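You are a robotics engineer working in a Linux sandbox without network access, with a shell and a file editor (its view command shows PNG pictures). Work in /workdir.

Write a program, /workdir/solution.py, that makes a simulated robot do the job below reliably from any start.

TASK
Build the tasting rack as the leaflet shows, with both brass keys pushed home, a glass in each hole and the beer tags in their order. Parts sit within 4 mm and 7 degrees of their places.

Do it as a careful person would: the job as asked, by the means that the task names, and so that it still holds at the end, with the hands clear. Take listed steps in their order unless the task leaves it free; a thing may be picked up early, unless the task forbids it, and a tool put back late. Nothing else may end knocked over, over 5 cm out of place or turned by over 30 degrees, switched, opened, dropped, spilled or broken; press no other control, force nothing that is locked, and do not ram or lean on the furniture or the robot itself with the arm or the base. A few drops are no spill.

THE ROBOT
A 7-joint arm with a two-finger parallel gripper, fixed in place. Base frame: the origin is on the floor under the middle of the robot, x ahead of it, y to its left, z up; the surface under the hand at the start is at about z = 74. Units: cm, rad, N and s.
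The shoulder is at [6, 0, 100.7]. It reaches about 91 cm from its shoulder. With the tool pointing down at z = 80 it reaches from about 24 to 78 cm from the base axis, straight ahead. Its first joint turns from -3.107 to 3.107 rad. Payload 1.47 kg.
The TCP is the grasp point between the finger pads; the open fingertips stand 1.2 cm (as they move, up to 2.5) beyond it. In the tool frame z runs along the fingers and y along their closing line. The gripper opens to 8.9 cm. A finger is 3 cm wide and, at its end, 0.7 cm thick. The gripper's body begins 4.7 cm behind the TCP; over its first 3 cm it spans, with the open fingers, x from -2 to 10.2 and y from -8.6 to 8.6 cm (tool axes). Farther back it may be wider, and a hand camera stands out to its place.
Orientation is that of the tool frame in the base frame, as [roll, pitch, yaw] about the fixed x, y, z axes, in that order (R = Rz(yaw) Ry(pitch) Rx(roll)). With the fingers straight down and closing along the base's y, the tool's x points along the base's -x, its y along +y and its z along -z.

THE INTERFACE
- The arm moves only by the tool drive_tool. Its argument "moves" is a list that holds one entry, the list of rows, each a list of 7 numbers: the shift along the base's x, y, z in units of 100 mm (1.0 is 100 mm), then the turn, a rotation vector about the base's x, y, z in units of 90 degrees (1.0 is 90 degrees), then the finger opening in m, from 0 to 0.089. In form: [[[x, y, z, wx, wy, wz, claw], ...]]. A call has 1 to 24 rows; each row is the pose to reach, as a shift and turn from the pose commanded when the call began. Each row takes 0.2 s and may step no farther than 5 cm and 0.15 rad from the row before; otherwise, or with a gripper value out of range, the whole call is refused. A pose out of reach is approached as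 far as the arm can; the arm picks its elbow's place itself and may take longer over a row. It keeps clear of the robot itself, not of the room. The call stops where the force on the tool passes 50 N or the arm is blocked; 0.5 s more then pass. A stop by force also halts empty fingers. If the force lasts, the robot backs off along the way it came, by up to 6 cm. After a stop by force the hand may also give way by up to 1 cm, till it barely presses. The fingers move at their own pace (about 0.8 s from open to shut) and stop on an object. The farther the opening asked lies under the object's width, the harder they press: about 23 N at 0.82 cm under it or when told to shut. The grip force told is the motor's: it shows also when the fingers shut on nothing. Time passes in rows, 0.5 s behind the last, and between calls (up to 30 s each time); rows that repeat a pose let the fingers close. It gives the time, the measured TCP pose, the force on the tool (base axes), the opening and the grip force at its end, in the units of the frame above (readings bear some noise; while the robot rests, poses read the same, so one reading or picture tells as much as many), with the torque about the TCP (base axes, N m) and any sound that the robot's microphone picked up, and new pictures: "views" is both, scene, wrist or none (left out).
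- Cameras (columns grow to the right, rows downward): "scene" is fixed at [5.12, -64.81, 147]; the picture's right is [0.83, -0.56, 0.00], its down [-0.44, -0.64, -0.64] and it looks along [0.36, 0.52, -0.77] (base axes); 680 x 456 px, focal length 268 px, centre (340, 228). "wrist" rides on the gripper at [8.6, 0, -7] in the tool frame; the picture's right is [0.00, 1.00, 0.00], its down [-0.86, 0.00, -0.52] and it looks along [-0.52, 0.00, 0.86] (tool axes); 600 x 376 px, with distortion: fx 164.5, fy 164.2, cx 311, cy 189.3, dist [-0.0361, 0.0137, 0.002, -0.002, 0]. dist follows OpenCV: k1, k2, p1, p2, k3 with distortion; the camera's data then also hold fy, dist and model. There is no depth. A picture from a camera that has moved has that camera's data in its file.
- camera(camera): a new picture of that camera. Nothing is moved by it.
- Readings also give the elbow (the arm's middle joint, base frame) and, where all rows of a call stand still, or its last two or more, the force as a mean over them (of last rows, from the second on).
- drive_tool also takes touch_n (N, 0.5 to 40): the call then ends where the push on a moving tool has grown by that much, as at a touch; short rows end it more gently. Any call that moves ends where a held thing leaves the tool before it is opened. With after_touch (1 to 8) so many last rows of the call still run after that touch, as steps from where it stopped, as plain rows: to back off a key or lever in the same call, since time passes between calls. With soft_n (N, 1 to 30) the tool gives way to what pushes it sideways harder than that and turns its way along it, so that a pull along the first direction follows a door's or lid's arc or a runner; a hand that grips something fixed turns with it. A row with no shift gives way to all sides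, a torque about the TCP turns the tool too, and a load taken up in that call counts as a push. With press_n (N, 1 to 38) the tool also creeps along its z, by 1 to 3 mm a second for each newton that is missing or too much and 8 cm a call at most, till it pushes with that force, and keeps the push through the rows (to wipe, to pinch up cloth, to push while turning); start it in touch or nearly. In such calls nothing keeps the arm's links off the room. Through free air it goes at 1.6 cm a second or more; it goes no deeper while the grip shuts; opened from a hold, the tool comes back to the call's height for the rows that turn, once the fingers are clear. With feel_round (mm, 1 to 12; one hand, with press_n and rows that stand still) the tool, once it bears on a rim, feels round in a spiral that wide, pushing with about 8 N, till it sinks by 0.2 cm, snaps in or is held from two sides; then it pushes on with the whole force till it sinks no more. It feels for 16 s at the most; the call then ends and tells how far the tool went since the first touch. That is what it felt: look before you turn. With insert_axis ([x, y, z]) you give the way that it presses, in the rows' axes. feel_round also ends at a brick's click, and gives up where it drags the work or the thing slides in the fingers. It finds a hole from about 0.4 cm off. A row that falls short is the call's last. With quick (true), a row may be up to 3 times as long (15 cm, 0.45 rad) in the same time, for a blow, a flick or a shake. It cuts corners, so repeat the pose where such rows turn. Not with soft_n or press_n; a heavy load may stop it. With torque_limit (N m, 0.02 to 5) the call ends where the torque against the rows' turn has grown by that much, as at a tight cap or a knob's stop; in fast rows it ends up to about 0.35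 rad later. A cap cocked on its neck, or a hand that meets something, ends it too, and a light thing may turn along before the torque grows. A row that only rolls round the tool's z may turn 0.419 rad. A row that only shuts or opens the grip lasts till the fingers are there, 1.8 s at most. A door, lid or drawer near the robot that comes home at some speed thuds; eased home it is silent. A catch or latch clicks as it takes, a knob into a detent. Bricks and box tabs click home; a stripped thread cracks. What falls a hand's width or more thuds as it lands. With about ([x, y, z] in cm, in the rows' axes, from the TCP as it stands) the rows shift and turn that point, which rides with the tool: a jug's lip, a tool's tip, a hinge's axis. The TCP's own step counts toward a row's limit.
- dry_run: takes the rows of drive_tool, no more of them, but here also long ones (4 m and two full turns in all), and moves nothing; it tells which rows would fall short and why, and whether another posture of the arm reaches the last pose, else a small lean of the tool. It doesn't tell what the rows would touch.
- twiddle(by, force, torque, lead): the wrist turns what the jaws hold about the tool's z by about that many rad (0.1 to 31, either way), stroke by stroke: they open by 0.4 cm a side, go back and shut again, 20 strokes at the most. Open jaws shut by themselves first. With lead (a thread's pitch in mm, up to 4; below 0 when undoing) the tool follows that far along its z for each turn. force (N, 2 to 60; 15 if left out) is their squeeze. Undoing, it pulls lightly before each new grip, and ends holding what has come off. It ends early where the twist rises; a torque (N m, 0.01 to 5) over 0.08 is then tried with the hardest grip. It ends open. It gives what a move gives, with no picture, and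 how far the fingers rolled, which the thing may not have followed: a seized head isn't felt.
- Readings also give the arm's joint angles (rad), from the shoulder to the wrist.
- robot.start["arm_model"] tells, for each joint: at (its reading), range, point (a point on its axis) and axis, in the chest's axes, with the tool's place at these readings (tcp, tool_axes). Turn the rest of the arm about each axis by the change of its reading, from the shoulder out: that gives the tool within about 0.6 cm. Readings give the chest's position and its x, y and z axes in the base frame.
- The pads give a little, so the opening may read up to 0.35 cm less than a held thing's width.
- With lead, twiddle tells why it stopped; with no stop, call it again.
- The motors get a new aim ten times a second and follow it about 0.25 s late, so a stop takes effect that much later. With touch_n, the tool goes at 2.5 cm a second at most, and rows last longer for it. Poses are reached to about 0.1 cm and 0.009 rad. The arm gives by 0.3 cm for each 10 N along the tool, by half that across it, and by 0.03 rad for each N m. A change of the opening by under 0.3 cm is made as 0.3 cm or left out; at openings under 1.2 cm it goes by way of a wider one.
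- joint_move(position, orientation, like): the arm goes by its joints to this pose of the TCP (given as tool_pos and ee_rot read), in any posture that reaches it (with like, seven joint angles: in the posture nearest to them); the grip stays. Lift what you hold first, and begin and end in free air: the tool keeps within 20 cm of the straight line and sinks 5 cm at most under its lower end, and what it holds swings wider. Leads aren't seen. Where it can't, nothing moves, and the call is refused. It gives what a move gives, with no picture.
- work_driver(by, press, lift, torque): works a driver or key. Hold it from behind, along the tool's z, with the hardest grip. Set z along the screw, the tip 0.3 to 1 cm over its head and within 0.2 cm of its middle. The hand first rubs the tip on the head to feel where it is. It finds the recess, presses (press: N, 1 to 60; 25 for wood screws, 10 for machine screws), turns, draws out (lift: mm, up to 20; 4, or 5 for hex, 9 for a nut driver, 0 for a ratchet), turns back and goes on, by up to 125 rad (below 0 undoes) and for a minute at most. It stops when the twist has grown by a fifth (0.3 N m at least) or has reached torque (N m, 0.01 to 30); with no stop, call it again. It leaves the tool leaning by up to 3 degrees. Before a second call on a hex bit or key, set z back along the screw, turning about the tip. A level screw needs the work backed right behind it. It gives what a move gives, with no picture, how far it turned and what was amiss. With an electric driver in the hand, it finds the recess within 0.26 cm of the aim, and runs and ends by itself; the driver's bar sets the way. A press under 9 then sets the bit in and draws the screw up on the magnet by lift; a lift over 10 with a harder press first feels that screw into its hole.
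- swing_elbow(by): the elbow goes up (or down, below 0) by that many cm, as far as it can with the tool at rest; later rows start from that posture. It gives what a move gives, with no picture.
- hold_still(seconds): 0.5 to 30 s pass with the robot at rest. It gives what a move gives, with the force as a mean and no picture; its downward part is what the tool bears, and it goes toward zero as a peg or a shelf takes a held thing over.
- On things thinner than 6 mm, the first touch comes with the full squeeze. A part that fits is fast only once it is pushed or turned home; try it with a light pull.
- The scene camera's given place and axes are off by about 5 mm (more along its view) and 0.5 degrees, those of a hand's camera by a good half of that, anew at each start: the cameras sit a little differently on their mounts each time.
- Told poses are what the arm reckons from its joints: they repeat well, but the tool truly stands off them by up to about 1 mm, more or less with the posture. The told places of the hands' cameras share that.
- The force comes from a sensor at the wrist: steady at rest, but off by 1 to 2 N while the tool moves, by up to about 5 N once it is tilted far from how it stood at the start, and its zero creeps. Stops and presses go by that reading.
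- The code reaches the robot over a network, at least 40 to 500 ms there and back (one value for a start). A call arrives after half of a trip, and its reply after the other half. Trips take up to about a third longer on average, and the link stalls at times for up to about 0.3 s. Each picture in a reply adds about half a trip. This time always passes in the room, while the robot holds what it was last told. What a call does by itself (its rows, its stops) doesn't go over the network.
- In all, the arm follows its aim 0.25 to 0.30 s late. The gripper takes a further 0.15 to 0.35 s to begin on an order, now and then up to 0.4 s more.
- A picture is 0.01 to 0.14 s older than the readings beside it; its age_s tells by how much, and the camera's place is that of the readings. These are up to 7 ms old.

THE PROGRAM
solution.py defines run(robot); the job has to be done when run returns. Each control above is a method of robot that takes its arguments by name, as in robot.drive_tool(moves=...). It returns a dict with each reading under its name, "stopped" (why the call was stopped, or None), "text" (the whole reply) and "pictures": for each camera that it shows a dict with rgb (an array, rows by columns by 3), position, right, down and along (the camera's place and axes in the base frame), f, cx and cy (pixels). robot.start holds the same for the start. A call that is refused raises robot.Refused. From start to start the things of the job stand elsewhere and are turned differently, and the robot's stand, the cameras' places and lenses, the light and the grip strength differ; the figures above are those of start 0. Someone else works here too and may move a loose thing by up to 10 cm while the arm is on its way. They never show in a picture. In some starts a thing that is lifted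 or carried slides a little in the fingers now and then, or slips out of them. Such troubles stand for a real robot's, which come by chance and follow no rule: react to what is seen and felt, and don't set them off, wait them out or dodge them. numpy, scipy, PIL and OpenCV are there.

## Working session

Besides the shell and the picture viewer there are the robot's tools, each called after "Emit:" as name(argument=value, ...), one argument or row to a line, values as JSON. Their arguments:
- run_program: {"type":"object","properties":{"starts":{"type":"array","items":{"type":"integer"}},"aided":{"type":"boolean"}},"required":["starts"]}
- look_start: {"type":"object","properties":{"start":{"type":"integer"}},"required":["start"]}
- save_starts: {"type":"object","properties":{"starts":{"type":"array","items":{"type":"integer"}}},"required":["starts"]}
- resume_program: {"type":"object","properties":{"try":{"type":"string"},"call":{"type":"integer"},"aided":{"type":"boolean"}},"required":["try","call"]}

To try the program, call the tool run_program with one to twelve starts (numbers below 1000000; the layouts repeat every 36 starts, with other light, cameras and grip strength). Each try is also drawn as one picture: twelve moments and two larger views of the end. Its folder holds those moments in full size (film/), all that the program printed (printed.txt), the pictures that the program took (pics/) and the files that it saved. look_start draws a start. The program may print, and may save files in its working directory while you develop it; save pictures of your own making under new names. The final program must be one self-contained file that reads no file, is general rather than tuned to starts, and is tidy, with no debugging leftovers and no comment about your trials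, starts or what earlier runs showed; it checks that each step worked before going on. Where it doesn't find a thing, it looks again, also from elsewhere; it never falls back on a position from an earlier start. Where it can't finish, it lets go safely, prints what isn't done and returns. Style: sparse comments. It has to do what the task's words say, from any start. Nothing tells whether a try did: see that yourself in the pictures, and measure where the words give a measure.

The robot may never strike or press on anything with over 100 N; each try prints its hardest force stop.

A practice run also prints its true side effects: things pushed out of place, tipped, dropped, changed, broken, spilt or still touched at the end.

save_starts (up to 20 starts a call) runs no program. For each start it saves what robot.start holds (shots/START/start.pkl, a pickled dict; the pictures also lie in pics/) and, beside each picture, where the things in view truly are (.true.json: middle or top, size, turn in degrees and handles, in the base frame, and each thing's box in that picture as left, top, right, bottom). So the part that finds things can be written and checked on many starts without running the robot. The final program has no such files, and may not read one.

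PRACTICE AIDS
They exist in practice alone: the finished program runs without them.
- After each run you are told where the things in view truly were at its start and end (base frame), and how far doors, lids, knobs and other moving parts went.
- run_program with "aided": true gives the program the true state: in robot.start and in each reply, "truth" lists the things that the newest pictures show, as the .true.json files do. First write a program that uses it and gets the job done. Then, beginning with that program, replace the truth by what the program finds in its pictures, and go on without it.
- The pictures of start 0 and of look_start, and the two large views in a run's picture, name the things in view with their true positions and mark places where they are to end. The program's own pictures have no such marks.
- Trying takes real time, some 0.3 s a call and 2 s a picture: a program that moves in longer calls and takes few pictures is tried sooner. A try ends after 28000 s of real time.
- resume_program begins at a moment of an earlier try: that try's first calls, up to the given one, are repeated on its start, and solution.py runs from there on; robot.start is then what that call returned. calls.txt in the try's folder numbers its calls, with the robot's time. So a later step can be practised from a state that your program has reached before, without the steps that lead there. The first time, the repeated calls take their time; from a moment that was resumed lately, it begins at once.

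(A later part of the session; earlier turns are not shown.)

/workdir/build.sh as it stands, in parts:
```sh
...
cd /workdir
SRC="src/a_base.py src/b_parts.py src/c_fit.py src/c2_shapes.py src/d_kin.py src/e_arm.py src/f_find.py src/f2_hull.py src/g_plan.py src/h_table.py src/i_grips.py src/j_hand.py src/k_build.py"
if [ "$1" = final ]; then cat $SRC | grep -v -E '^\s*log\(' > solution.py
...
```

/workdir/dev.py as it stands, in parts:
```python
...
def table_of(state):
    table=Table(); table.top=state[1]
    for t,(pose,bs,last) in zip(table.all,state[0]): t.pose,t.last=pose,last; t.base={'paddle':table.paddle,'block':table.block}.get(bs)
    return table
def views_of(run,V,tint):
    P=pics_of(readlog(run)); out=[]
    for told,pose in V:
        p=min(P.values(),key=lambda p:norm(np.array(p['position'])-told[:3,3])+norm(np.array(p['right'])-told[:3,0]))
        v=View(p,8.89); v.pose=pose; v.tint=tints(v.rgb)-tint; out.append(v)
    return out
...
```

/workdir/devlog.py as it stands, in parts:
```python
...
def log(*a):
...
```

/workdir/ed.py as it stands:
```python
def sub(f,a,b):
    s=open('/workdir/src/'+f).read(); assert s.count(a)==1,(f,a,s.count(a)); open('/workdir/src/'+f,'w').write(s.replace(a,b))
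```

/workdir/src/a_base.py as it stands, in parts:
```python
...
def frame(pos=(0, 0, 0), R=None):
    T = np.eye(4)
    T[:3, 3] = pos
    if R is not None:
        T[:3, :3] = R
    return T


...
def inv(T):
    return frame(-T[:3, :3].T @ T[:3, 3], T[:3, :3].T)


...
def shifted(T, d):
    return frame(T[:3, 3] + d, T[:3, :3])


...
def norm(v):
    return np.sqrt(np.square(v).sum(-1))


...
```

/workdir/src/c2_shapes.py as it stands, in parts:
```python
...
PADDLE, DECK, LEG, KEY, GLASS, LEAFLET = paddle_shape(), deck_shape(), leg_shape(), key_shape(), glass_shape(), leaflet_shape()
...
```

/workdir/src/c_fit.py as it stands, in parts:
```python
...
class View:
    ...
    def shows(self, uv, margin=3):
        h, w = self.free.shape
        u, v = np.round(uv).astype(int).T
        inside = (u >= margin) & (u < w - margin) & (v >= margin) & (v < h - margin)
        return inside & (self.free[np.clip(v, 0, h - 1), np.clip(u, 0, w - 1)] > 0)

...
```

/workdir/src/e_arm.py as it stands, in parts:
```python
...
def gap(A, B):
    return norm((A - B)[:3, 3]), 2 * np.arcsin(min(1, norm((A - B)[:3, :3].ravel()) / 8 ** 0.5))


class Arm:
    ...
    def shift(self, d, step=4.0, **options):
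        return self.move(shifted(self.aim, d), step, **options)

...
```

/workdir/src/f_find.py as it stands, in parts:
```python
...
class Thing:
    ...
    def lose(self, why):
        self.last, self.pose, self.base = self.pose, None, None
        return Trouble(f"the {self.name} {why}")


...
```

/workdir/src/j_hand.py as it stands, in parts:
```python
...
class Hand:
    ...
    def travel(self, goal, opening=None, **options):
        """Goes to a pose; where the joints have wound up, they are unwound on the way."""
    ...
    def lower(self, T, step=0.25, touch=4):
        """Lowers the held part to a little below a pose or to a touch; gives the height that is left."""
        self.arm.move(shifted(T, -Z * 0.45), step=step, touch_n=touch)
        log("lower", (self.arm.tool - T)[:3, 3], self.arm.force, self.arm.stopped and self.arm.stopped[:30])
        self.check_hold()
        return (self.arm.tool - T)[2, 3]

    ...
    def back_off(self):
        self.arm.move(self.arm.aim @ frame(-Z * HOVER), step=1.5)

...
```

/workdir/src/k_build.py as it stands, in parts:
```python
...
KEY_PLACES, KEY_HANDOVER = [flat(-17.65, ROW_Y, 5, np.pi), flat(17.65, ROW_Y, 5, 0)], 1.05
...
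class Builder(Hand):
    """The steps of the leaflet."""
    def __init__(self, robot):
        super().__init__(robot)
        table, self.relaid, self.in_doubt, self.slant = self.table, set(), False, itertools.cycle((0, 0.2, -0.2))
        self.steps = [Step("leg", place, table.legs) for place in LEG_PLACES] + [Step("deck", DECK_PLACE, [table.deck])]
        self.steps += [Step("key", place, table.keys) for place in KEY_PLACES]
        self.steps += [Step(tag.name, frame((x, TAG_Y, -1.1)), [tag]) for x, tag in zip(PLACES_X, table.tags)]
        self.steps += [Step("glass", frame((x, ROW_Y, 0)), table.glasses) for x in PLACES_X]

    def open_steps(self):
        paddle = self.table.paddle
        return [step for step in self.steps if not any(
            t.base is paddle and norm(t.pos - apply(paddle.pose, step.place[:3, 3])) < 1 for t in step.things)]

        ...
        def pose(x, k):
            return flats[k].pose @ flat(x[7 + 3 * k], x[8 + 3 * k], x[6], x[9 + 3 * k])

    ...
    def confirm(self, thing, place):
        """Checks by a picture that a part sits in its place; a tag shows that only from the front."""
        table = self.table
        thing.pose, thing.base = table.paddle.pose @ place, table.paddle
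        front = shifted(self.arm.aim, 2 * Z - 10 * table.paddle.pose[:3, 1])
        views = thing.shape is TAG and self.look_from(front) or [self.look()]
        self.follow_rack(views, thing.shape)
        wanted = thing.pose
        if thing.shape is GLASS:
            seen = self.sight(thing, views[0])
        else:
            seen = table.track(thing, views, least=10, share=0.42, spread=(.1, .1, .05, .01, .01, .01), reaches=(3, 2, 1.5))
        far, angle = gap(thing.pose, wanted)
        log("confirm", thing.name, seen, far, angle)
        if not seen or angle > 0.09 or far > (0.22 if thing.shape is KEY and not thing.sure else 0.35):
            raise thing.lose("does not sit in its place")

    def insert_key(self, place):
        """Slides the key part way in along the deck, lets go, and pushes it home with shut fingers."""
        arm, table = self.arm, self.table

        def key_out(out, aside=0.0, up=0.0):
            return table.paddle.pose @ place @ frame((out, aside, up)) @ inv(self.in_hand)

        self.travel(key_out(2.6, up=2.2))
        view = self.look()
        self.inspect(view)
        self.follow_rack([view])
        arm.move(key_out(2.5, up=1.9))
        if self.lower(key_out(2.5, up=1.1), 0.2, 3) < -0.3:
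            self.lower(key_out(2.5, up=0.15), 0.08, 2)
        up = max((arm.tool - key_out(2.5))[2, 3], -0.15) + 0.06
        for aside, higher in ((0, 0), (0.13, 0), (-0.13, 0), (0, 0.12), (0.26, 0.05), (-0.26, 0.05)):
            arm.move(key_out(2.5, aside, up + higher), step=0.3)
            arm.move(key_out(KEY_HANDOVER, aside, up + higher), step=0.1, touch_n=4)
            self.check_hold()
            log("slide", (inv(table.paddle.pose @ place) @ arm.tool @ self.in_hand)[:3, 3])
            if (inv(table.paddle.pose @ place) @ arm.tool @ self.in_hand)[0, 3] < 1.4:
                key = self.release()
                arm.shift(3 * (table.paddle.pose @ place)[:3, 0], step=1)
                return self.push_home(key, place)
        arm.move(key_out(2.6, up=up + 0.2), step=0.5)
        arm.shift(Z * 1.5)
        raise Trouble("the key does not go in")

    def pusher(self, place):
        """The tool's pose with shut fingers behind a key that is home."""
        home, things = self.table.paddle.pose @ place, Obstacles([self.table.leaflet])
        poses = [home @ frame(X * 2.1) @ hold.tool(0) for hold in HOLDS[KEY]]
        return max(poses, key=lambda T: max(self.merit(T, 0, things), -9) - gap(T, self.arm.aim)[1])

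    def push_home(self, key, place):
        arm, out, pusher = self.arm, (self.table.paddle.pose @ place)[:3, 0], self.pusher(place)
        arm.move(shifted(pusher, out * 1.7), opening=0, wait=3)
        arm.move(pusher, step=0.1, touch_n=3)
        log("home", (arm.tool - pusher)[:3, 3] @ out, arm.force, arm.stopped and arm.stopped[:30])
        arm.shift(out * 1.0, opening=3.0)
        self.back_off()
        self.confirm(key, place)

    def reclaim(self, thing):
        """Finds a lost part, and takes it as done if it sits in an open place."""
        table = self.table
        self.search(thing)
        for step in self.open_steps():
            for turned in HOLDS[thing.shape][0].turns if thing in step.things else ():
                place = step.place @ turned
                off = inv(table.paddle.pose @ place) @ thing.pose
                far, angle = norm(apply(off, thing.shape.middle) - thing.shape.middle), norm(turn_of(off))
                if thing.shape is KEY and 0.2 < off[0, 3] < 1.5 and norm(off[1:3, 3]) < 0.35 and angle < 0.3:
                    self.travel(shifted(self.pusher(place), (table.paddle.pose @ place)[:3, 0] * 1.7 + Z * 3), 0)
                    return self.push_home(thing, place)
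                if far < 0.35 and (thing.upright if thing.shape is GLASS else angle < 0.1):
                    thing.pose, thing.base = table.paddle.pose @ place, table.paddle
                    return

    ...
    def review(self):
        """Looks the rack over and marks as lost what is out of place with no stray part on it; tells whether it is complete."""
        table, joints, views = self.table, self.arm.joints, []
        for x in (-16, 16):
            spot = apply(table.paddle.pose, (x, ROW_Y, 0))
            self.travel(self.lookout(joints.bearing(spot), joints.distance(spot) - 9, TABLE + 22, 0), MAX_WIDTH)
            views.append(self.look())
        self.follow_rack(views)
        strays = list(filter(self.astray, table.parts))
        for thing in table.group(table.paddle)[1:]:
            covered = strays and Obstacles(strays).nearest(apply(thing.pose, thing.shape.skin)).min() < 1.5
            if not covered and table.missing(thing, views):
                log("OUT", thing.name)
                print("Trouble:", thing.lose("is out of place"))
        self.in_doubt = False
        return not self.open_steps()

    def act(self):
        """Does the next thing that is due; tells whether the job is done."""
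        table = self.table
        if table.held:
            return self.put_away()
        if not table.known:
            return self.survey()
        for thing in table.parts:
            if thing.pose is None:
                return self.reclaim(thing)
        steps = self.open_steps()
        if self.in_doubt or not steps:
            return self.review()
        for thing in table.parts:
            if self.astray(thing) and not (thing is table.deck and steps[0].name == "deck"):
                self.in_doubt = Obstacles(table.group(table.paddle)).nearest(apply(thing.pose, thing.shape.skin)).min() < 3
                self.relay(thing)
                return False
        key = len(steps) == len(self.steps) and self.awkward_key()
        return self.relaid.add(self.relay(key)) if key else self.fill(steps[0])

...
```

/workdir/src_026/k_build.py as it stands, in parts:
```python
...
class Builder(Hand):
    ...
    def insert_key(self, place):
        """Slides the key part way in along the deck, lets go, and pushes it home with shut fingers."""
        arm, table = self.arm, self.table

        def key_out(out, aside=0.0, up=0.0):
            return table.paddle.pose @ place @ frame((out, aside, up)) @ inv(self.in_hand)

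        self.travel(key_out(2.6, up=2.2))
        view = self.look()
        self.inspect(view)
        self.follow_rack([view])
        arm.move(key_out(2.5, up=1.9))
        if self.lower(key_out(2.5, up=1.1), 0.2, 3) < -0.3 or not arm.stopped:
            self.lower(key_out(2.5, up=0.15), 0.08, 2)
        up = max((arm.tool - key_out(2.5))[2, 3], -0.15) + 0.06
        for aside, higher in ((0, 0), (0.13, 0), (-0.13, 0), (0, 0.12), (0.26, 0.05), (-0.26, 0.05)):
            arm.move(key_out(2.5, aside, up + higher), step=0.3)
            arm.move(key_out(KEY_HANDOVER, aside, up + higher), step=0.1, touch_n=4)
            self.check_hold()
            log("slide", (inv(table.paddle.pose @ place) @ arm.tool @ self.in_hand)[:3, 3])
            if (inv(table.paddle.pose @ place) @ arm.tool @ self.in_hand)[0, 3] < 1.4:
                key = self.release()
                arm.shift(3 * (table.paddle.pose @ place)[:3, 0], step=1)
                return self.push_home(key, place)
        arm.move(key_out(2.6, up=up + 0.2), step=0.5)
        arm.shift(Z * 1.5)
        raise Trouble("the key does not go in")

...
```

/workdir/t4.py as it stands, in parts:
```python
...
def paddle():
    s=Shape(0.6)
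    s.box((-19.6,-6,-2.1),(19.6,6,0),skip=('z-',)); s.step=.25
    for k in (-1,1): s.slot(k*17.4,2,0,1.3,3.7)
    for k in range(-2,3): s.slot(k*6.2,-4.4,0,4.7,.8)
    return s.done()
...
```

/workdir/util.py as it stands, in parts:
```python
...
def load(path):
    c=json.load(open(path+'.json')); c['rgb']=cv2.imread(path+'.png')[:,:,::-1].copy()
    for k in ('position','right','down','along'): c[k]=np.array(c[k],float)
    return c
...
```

```bash
cd /workdir && cat > q42.py <<'E'
exec(open('/workdir/dev.py').read())
import time
res=[]
for f in sorted(glob.glob('v/rev_*.pkl')):
    run_name=f[6:-4]
    for state,V,tint in pickle.load(open(f,'rb')):
        table=table_of(state); views=views_of(run_name,V,tint)
        for key in table.keys:
            if key.base is not table.paddle: continue
            place=min(KEY_PLACES,key=lambda p:gap(table.paddle.pose@p,key.pose)[0]); home=table.paddle.pose@place; old=key.pose
            s=''
            for true_out in (0,0.25,0.5,0.9):
                believed=home@frame(-X*true_out)
                best=[]
                for out in (0,0.4,0.8,1.2):
                    key.pose=believed@frame(X*out)
                    fit,move=table.fit([key],views,(.1,.1,.05,.01,.01,.01),(3,2,1.5))
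                    best.append((fit.share,fit.matches,(inv(believed)@move@key.pose)[0,3],fit.samples))
                b=max(best); s+=' | %.2f: sh %.2f/%d out %+.2f (0: %.2f)'%(true_out,b[0],b[3],b[2],best[0][0])
            key.pose=old
            print(run_name[4:],sum(t.base is not None for t in table.glasses),s,flush=True)
E
OMP_NUM_THREADS=1 python3 q42.py
```

```text
start84 5  | 0.00: sh 0.71/58 out +0.01 (0: 0.71) | 0.25: sh 0.75/53 out +0.00 (0: 0.75) | 0.50: sh 0.73/41 out +0.00 (0: 0.73) | 0.90: sh 0.73/41 out +0.40 (0: 0.56)
start84 5  | 0.00: sh 0.76/58 out +0.02 (0: 0.76) | 0.25: sh 0.79/52 out -0.03 (0: 0.79) | 0.50: sh 0.72/58 out +0.48 (0: 0.65) | 0.90: sh 0.72/58 out +0.88 (0: 0.66)
start85 5  | 0.00: sh 0.95/41 out +0.04 (0: 0.95) | 0.25: sh 0.90/41 out +0.33 (0: 0.76) | 0.50: sh 0.90/41 out +0.50 (0: 0.67) | 0.90: sh 0.90/41 out +0.90 (0: 0.56)
start85 5  | 0.00: sh 0.74/58 out +0.03 (0: 0.74) | 0.25: sh 0.84/56 out +0.07 (0: 0.84) | 0.50: sh 0.74/58 out +0.50 (0: 0.63) | 0.90: sh 0.74/58 out +0.90 (0: 0.67)
start87 5  | 0.00: sh 0.57/58 out +0.05 (0: 0.57) | 0.25: sh 0.61/41 out -0.00 (0: 0.61) | 0.50: sh 0.62/58 out +0.52 (0: 0.53) | 0.90: sh 0.62/58 out +0.92 (0: 0.44)
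start87 5  | 0.00: sh 0.76/58 out -0.02 (0: 0.76) | 0.25: sh 0.80/54 out -0.05 (0: 0.80) | 0.50: sh 0.70/56 out +0.41 (0: 0.68) | 0.90: sh 0.70/56 out +0.81 (0: 0.49)
start88 5  | 0.00: sh 0.86/58 out +0.03 (0: 0.86) | 0.25: sh 0.84/58 out +0.31 (0: 0.80) | 0.50: sh 0.88/58 out +0.51 (0: 0.63) | 0.90: sh 0.88/58 out +0.91 (0: 0.66)
start88 5  | 0.00: sh 0.95/58 out +0.05 (0: 0.95) | 0.25: sh 0.93/59 out +0.33 (0: 0.59) | 0.50: sh 0.93/58 out +0.53 (0: 0.65) | 0.90: sh 0.93/58 out +0.93 (0: 0.46)
start89 5  | 0.00: sh 0.90/41 out +0.04 (0: 0.90) | 0.25: sh 0.90/41 out +0.32 (0: 0.66) | 0.50: sh 0.88/41 out +0.50 (0: 0.66) | 0.90: sh 0.88/41 out +0.90 (0: 0.61)
start89 5  | 0.00: sh 0.78/58 out +0.06 (0: 0.78) | 0.25: sh 0.79/52 out -0.01 (0: 0.79) | 0.50: sh 0.76/58 out +0.53 (0: 0.66) | 0.90: sh 0.76/58 out +0.93 (0: 0.56)
start90 0  | 0.00: sh 1.00/58 out +0.02 (0: 1.00) | 0.25: sh 1.00/58 out +0.22 (0: 1.00) | 0.50: sh 1.00/58 out +0.50 (0: 0.68) | 0.90: sh 1.00/58 out +0.90 (0: 0.60)
start90 0  | 0.00: sh 0.93/58 out +0.01 (0: 0.93) | 0.25: sh 0.88/58 out +0.31 (0: 0.80) | 0.50: sh 0.77/43 out +0.01 (0: 0.77) | 0.90: sh 0.77/43 out +0.41 (0: 0.68)
start90 5  | 0.00: sh 0.84/58 out +0.02 (0: 0.84) | 0.25: sh 0.83/58 out +0.29 (0: 0.78) | 0.50: sh 0.81/58 out +0.50 (0: 0.68) | 0.90: sh 0.81/58 out +0.90 (0: 0.56)
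start90 5  | 0.00: sh 0.70/56 out +0.01 (0: 0.70) | 0.25: sh 0.83/54 out -0.02 (0: 0.83) | 0.50: sh 0.74/43 out +0.00 (0: 0.74) | 0.90: sh 0.74/43 out +0.40 (0: 0.59)
start91 4  | 0.00: sh 0.95/41 out -0.01 (0: 0.95) | 0.25: sh 0.95/41 out +0.27 (0: 0.76) | 0.50: sh 0.98/43 out +0.47 (0: 0.68) | 0.90: sh 0.98/43 out +0.87 (0: 0.59)
start91 4  | 0.00: sh 0.79/56 out +0.00 (0: 0.79) | 0.25: sh 0.80/56 out +0.00 (0: 0.80) | 0.50: sh 0.79/56 out +0.48 (0: 0.67) | 0.90: sh 0.79/56 out +0.88 (0: 0.54)
start91 5  | 0.00: sh 1.00/41 out -0.00 (0: 1.00) | 0.25: sh 0.95/41 out +0.27 (0: 0.77) | 0.50: sh 1.00/43 out +0.48 (0: 0.72) | 0.90: sh 1.00/43 out +0.88 (0: 0.56)
start91 5  | 0.00: sh 0.79/56 out +0.02 (0: 0.79) | 0.25: sh 0.79/56 out +0.02 (0: 0.79) | 0.50: sh 0.79/58 out +0.57 (0: 0.65) | 0.90: sh 0.79/58 out +0.97 (0: 0.71)
start92 5  | 0.00: sh 0.88/41 out +0.02 (0: 0.88) | 0.25: sh 0.83/41 out +0.30 (0: 0.68) | 0.50: sh 0.88/41 out +0.48 (0: 0.68) | 0.90: sh 0.88/41 out +0.88 (0: 0.58)
start92 5  | 0.00: sh 0.79/58 out +0.04 (0: 0.79) | 0.25: sh 0.79/58 out +0.35 (0: 0.62) | 0.50: sh 0.79/58 out +0.52 (0: 0.65) | 0.90: sh 0.79/58 out +0.92 (0: 0.49)
start93 5  | 0.00: sh 0.71/56 out +0.01 (0: 0.71) | 0.25: sh 0.83/53 out -0.04 (0: 0.83) | 0.50: sh 0.69/58 out +0.79 (0: 0.65) | 0.90: sh 0.69/58 out +1.19 (0: 0.56)
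start93 5  | 0.00: sh 0.72/58 out +0.05 (0: 0.72) | 0.25: sh 0.74/54 out -0.06 (0: 0.74) | 0.50: sh 0.72/58 out +0.53 (0: 0.66) | 0.90: sh 0.72/58 out +0.93 (0: 0.71)
start94 5  | 0.00: sh 0.71/58 out -0.01 (0: 0.71) | 0.25: sh 0.76/58 out +0.40 (0: 0.75) | 0.50: sh 0.74/58 out +0.45 (0: 0.67) | 0.90: sh 0.74/58 out +0.85 (0: 0.63)
start94 5  | 0.00: sh 1.00/41 out +0.01 (0: 1.00) | 0.25: sh 1.00/43 out +0.20 (0: 1.00) | 0.50: sh 1.00/41 out +0.50 (0: 0.63) | 0.90: sh 1.00/41 out +0.90 (0: 0.51)
start95 0  | 0.00: sh 0.93/60 out -0.03 (0: 0.93) | 0.25: sh 0.95/58 out +0.26 (0: 0.93) | 0.50: sh 0.93/59 out +0.45 (0: 0.66) | 0.90: sh 0.93/59 out +0.85 (0: 0.73)
start95 0  | 0.00: sh 0.93/58 out -0.04 (0: 0.93) | 0.25: sh 0.93/58 out +0.16 (0: 0.93) | 0.50: sh 0.93/58 out +0.44 (0: 0.66) | 0.90: sh 0.93/58 out +0.84 (0: 0.53)
start95 0  | 0.00: sh 0.93/58 out -0.05 (0: 0.93) | 0.25: sh 0.93/58 out +0.16 (0: 0.93) | 0.50: sh 0.93/58 out +0.43 (0: 0.68) | 0.90: sh 0.93/58 out +0.83 (0: 0.53)
start95 5  | 0.00: sh 0.76/58 out -0.06 (0: 0.76) | 0.25: sh 0.67/54 out +0.09 (0: 0.67) | 0.50: sh 0.77/56 out +0.41 (0: 0.66) | 0.90: sh 0.77/56 out +0.81 (0: 0.59)
start95 5  | 0.00: sh 1.00/41 out +0.03 (0: 1.00) | 0.25: sh 0.98/41 out +0.31 (0: 0.74) | 0.50: sh 1.00/41 out +0.51 (0: 0.67) | 0.90: sh 1.00/41 out +0.91 (0: 0.56)
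start100 5  | 0.00: sh 0.91/56 out -0.02 (0: 0.91) | 0.25: sh 0.88/56 out +0.27 (0: 0.73) | 0.50: sh 0.83/58 out +0.45 (0: 0.61) | 0.90: sh 0.83/58 out +0.85 (0: 0.51)
start100 5  | 0.00: sh 0.84/58 out +0.01 (0: 0.84) | 0.25: sh 0.81/59 out +0.33 (0: 0.73) | 0.50: sh 0.83/60 out +0.47 (0: 0.74) | 0.90: sh 0.83/60 out +0.87 (0: 0.51)
start101 5  | 0.00: sh 0.74/58 out +0.03 (0: 0.74) | 0.25: sh 0.71/41 out -0.00 (0: 0.71) | 0.50: sh 0.71/58 out +0.51 (0: 0.70) | 0.90: sh 0.71/58 out +0.91 (0: 0.63)
start101 5  | 0.00: sh 0.74/58 out -0.05 (0: 0.74) | 0.25: sh 0.66/58 out +0.09 (0: 0.66) | 0.50: sh 0.73/56 out +0.42 (0: 0.72) | 0.90: sh 0.73/56 out +0.82 (0: 0.63)
start102 5  | 0.00: sh 0.59/58 out +0.34 (0: 0.59) | 0.25: sh 0.71/56 out +0.11 (0: 0.71) | 0.50: sh 0.73/56 out +0.40 (0: 0.72) | 0.90: sh 0.73/56 out +0.80 (0: 0.68)
start102 5  | 0.00: sh 0.72/58 out +0.01 (0: 0.72) | 0.25: sh 0.79/58 out +0.31 (0: 0.70) | 0.50: sh 0.70/60 out +0.49 (0: 0.60) | 0.90: sh 0.70/60 out +0.89 (0: 0.54)
start103 1  | 0.00: sh 0.86/58 out +0.04 (0: 0.86) | 0.25: sh 0.83/58 out +0.32 (0: 0.70) | 0.50: sh 0.88/58 out +0.52 (0: 0.53) | 0.90: sh 0.88/58 out +0.92 (0: 0.39)
start103 1  | 0.00: sh 0.72/58 out +0.02 (0: 0.72) | 0.25: sh 0.81/54 out -0.08 (0: 0.81) | 0.50: sh 0.73/41 out -0.01 (0: 0.73) | 0.90: sh 0.73/41 out +0.39 (0: 0.68)
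start103 5  | 0.00: sh 0.60/58 out +0.05 (0: 0.60) | 0.25: sh 0.71/52 out -0.06 (0: 0.71) | 0.50: sh 0.60/58 out +0.52 (0: 0.53) | 0.90: sh 0.60/58 out +0.92 (0: 0.49)
start103 5  | 0.00: sh 0.74/58 out -0.00 (0: 0.74) | 0.25: sh 0.80/54 out -0.07 (0: 0.80) | 0.50: sh 0.74/58 out +0.48 (0: 0.73) | 0.90: sh 0.74/58 out +0.88 (0: 0.71)
start104 5  | 0.00: sh 0.88/58 out +0.00 (0: 0.88) | 0.25: sh 0.86/58 out +0.27 (0: 0.80) | 0.50: sh 0.93/56 out +0.48 (0: 0.62) | 0.90: sh 0.93/56 out +0.88 (0: 0.46)
start104 5  | 0.00: sh 0.93/43 out -0.05 (0: 0.93) | 0.25: sh 0.95/41 out +0.15 (0: 0.95) | 0.50: sh 0.95/43 out +0.43 (0: 0.74) | 0.90: sh 0.95/43 out +0.83 (0: 0.61)
start105 5  | 0.00: sh 0.92/60 out +0.05 (0: 0.92) | 0.25: sh 0.92/60 out +0.33 (0: 0.86) | 0.50: sh 0.93/59 out +0.53 (0: 0.74) | 0.90: sh 0.93/59 out +0.93 (0: 0.73)
start105 5  | 0.00: sh 0.90/41 out +0.05 (0: 0.90) | 0.25: sh 0.85/41 out +0.33 (0: 0.68) | 0.50: sh 0.78/41 out +0.48 (0: 0.68) | 0.90: sh 0.78/41 out +0.88 (0: 0.46)
start106 5  | 0.00: sh 0.64/58 out +0.02 (0: 0.64) | 0.25: sh 0.67/58 out +0.30 (0: 0.64) | 0.50: sh 0.64/58 out +0.51 (0: 0.53) | 0.90: sh 0.64/58 out +0.91 (0: 0.51)
start106 5  | 0.00: sh 0.72/58 out -0.05 (0: 0.72) | 0.25: sh 0.71/58 out +0.42 (0: 0.65) | 0.50: sh 0.76/58 out +0.43 (0: 0.71) | 0.90: sh 0.76/58 out +0.83 (0: 0.66)
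start107 5  | 0.00: sh 1.00/43 out -0.01 (0: 1.00) | 0.25: sh 1.00/43 out +0.19 (0: 1.00) | 0.50: sh 1.00/43 out +0.48 (0: 0.72) | 0.90: sh 1.00/43 out +0.88 (0: 0.49)
start107 5  | 0.00: sh 0.78/58 out +0.00 (0: 0.78) | 0.25: sh 0.83/54 out -0.02 (0: 0.83) | 0.50: sh 0.74/58 out +0.45 (0: 0.66) | 0.90: sh 0.74/58 out +0.85 (0: 0.54)
start96 0  | 0.00: sh 0.81/58 out +0.02 (0: 0.81) | 0.25: sh 0.78/58 out +0.30 (0: 0.74) | 0.50: sh 0.81/58 out +0.50 (0: 0.69) | 0.90: sh 0.81/58 out +0.90 (0: 0.61)
start96 0  | 0.00: sh 0.86/58 out +0.31 (0: 0.78) | 0.25: sh 0.86/58 out +0.51 (0: 0.67) | 0.50: sh 0.86/58 out +0.79 (0: 0.53) | 0.90: sh 0.86/58 out +1.19 (0: 0.54)
start96 0  | 0.00: sh 0.88/58 out +0.32 (0: 0.81) | 0.25: sh 0.88/58 out +0.50 (0: 0.73) | 0.50: sh 0.90/58 out +0.80 (0: 0.54) | 0.90: sh 0.90/58 out +1.20 (0: 0.51)
start96 0  | 0.00: sh 0.86/58 out +0.30 (0: 0.72) | 0.25: sh 0.86/56 out +0.48 (0: 0.69) | 0.50: sh 0.86/58 out +0.78 (0: 0.53) | 0.90: sh 0.86/58 out +1.18 (0: 0.49)
start96 5  | 0.00: sh 0.82/60 out +0.06 (0: 0.82) | 0.25: sh 0.81/58 out +0.35 (0: 0.54) | 0.50: sh 0.81/58 out +0.52 (0: 0.64) | 0.90: sh 0.81/58 out +0.92 (0: 0.46)
start96 5  | 0.00: sh 0.66/58 out +0.30 (0: 0.57) | 0.25: sh 0.72/54 out -0.04 (0: 0.72) | 0.50: sh 0.75/52 out +0.30 (0: 0.60) | 0.90: sh 0.75/52 out +0.70 (0: 0.51)
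start97 5  | 0.00: sh 0.83/58 out +0.03 (0: 0.83) | 0.25: sh 0.82/60 out +0.34 (0: 0.68) | 0.50: sh 0.78/58 out +0.50 (0: 0.67) | 0.90: sh 0.78/58 out +0.90 (0: 0.54)
start97 5  | 0.00: sh 1.00/43 out -0.02 (0: 1.00) | 0.25: sh 1.00/43 out +0.18 (0: 1.00) | 0.50: sh 1.00/43 out +0.47 (0: 0.70) | 0.90: sh 1.00/43 out +0.87 (0: 0.54)
start98 5  | 0.00: sh 0.73/56 out -0.00 (0: 0.73) | 0.25: sh 0.70/56 out -0.02 (0: 0.70) | 0.50: sh 0.72/58 out +0.47 (0: 0.60) | 0.90: sh 0.72/58 out +0.87 (0: 0.56)
start98 5  | 0.00: sh 0.88/58 out +0.02 (0: 0.88) | 0.25: sh 0.88/58 out +0.30 (0: 0.79) | 0.50: sh 0.79/58 out +0.51 (0: 0.63) | 0.90: sh 0.79/58 out +0.91 (0: 0.66)
start99 0  | 0.00: sh 0.95/58 out -0.01 (0: 0.95) | 0.25: sh 0.92/60 out +0.18 (0: 0.92) | 0.50: sh 0.93/60 out +0.46 (0: 0.63) | 0.90: sh 0.93/60 out +0.86 (0: 0.56)
start99 0  | 0.00: sh 0.95/58 out -0.02 (0: 0.95) | 0.25: sh 0.95/60 out +0.19 (0: 0.95) | 0.50: sh 0.95/60 out +0.47 (0: 0.63) | 0.90: sh 0.95/60 out +0.87 (0: 0.56)
start99 5  | 0.00: sh 0.75/56 out -0.03 (0: 0.75) | 0.25: sh 0.80/54 out -0.04 (0: 0.80) | 0.50: sh 0.74/58 out +0.45 (0: 0.68) | 0.90: sh 0.74/58 out +0.85 (0: 0.54)
start99 5  | 0.00: sh 0.62/58 out +0.04 (0: 0.62) | 0.25: sh 0.66/58 out +0.33 (0: 0.60) | 0.50: sh 0.60/58 out +0.77 (0: 0.51) | 0.90: sh 0.60/58 out +1.17 (0: 0.46)
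```

```bash
cd /workdir && diff -r src src_025 && cat > /tmp/e.py <<'E'
exec(open('/workdir/ed.py').read())
f='k_build.py'
sub(f,'if self.lower(key_out(2.5, up=1.1), 0.2, 3) < -0.3:','if self.lower(key_out(2.5, up=1.1), 0.2, 3) < -0.3 or not arm.stopped:')
sub(f,'''        table, self.relaid, self.in_doubt, self.slant = self.table, set(), False, itertools.cycle((0, 0.2, -0.2))
''','''        table, self.slant = self.table, itertools.cycle((0, 0.2, -0.2))
        self.relaid, self.shaken, self.in_doubt = set(), [], False
''')
sub(f,'''        log("home", (arm.tool - pusher)[:3, 3] @ out, arm.force, arm.stopped and arm.stopped[:30])
        arm.shift(out * 1.0, opening=3.0)
        self.back_off()
        self.confirm(key, place)
''','''        left = (arm.tool - pusher)[:3, 3] @ out
        log("home", left, arm.force, arm.stopped and arm.stopped[:30])
        arm.shift(out * 1.0, opening=3.0)
        self.back_off()
        self.confirm(key, place)
        if left > 0.25:
            raise key.lose("does not go home")

    def push_again(self, key):
        paddle = self.table.paddle.pose
        place = min(KEY_PLACES, key=lambda place: gap(paddle @ place, key.pose)[0])
        self.travel(shifted(self.pusher(place), (paddle @ place)[:3, 0] * 1.7 + Z * 3), 0)
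        self.push_home(key, place)
''')
sub(f,'''                    self.travel(shifted(self.pusher(place), (table.paddle.pose @ place)[:3, 0] * 1.7 + Z * 3), 0)
                    return self.push_home(thing, place)
''','''                    return self.push_again(thing)
''')
sub(f,'''                    thing.pose, thing.base = table.paddle.pose @ place, table.paddle
                    return

''','''                    thing.pose, thing.base = table.paddle.pose @ place, table.paddle
                    return
        # A stray part may have knocked the keys back by less than a picture shows.
        self.shaken = [key for key in table.keys if key.base]

''')
sub(f,'''        self.in_doubt = False
        return not self.open_steps()
''','''        self.in_doubt = False
        return not (self.open_steps() or self.shaken)
''')
sub(f,'''        if self.in_doubt or not steps:
            return self.review()
''','''        if self.in_doubt or not (steps or self.shaken):
            return self.review()
        if not steps:
            return self.push_again(self.shaken.pop())
''')
E
python3 /tmp/e.py; cat > x_key.py <<'E'


_confirm = Builder.confirm


def _confirming(self, thing, place):
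    _confirm(self, thing, place)
    if thing.shape is GLASS:
        self.shaken = list(self.table.keys)


Builder.confirm = _confirming
E
./build.sh x_key.py; grep -n "def lose" -A8 src/*.py; python3 - <<'E'
import json,glob
import numpy as np
for s in range(36):
    try:
        T=json.load(open(sorted(glob.glob(f'/workdir/shots/{s}/pics/*scene*.true.json'))[0]))
    except Exception as e: print(s,'?'); continue
    T=T if isinstance(T,list) else T.get('things',T)
    p=[t for t in T if t['name']=='flight paddle'][0]; a=np.radians(p['yaw']); R=np.array([[np.cos(a),-np.sin(a)],[np.sin(a),np.cos(a)]])
    print(s,[round(float(np.linalg.norm(np.array(p['centre'][:2])+R@[x-3.3,2])),1) for x in(-17.65,17.65)],end='; ')
E
```

```text
2044 solution.py
src/f_find.py:184:    def lose(self, why):
src/f_find.py-185-        self.last, self.pose, self.base = self.pose, None, None
src/f_find.py-186-        return Trouble(f"the {self.name} {why}")
src/f_find.py-187-
src/f_find.py-188-
src/f_find.py-189-def solids_in(view, things, grow=0.0):
src/f_find.py-190-    return [s for t in things for s in solids_of(t.shape, inv(view.pose) @ t.pose, grow)]
src/f_find.py-191-
src/f_find.py-192-
0 [53.0, 50.2]; 1 [64.3, 69.9]; 2 [70.4, 53.4]; 3 [52.9, 52.8]; 4 [65.1, 73.5]; 5 [62.8, 63.9]; 6 [61.7, 70.9]; 7 [55.5, 63.3]; 8 [57.6, 59.4]; 9 [63.4, 68.5]; 10 [56.9, 63.6]; 11 [53.5, 52.2]; 12 [58.9, 61.6]; 13 [48.0, 58.1]; 14 [52.8, 61.0]; 15 [68.0, 71.3]; 16 [55.3, 50.6]; 17 [56.8, 60.5]; 18 [63.1, 62.3]; 19 [61.3, 68.6]; 20 [49.0, 58.1]; 21 [56.0, 53.9]; 22 [62.9, 55.4]; 23 [56.0, 62.9]; 24 [59.0, 54.9]; 25 [68.5, 58.6]; 26 [58.6, 56.2]; 27 [62.4, 63.1]; 28 [65.1, 64.1]; 29 [46.6, 52.2]; 30 [63.1, 60.0]; 31 [61.1, 59.0]; 32 [65.7, 53.1]; 33 [59.2, 64.8]; 34 [61.8, 62.3]; 35 [68.9, 56.1]; 
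```

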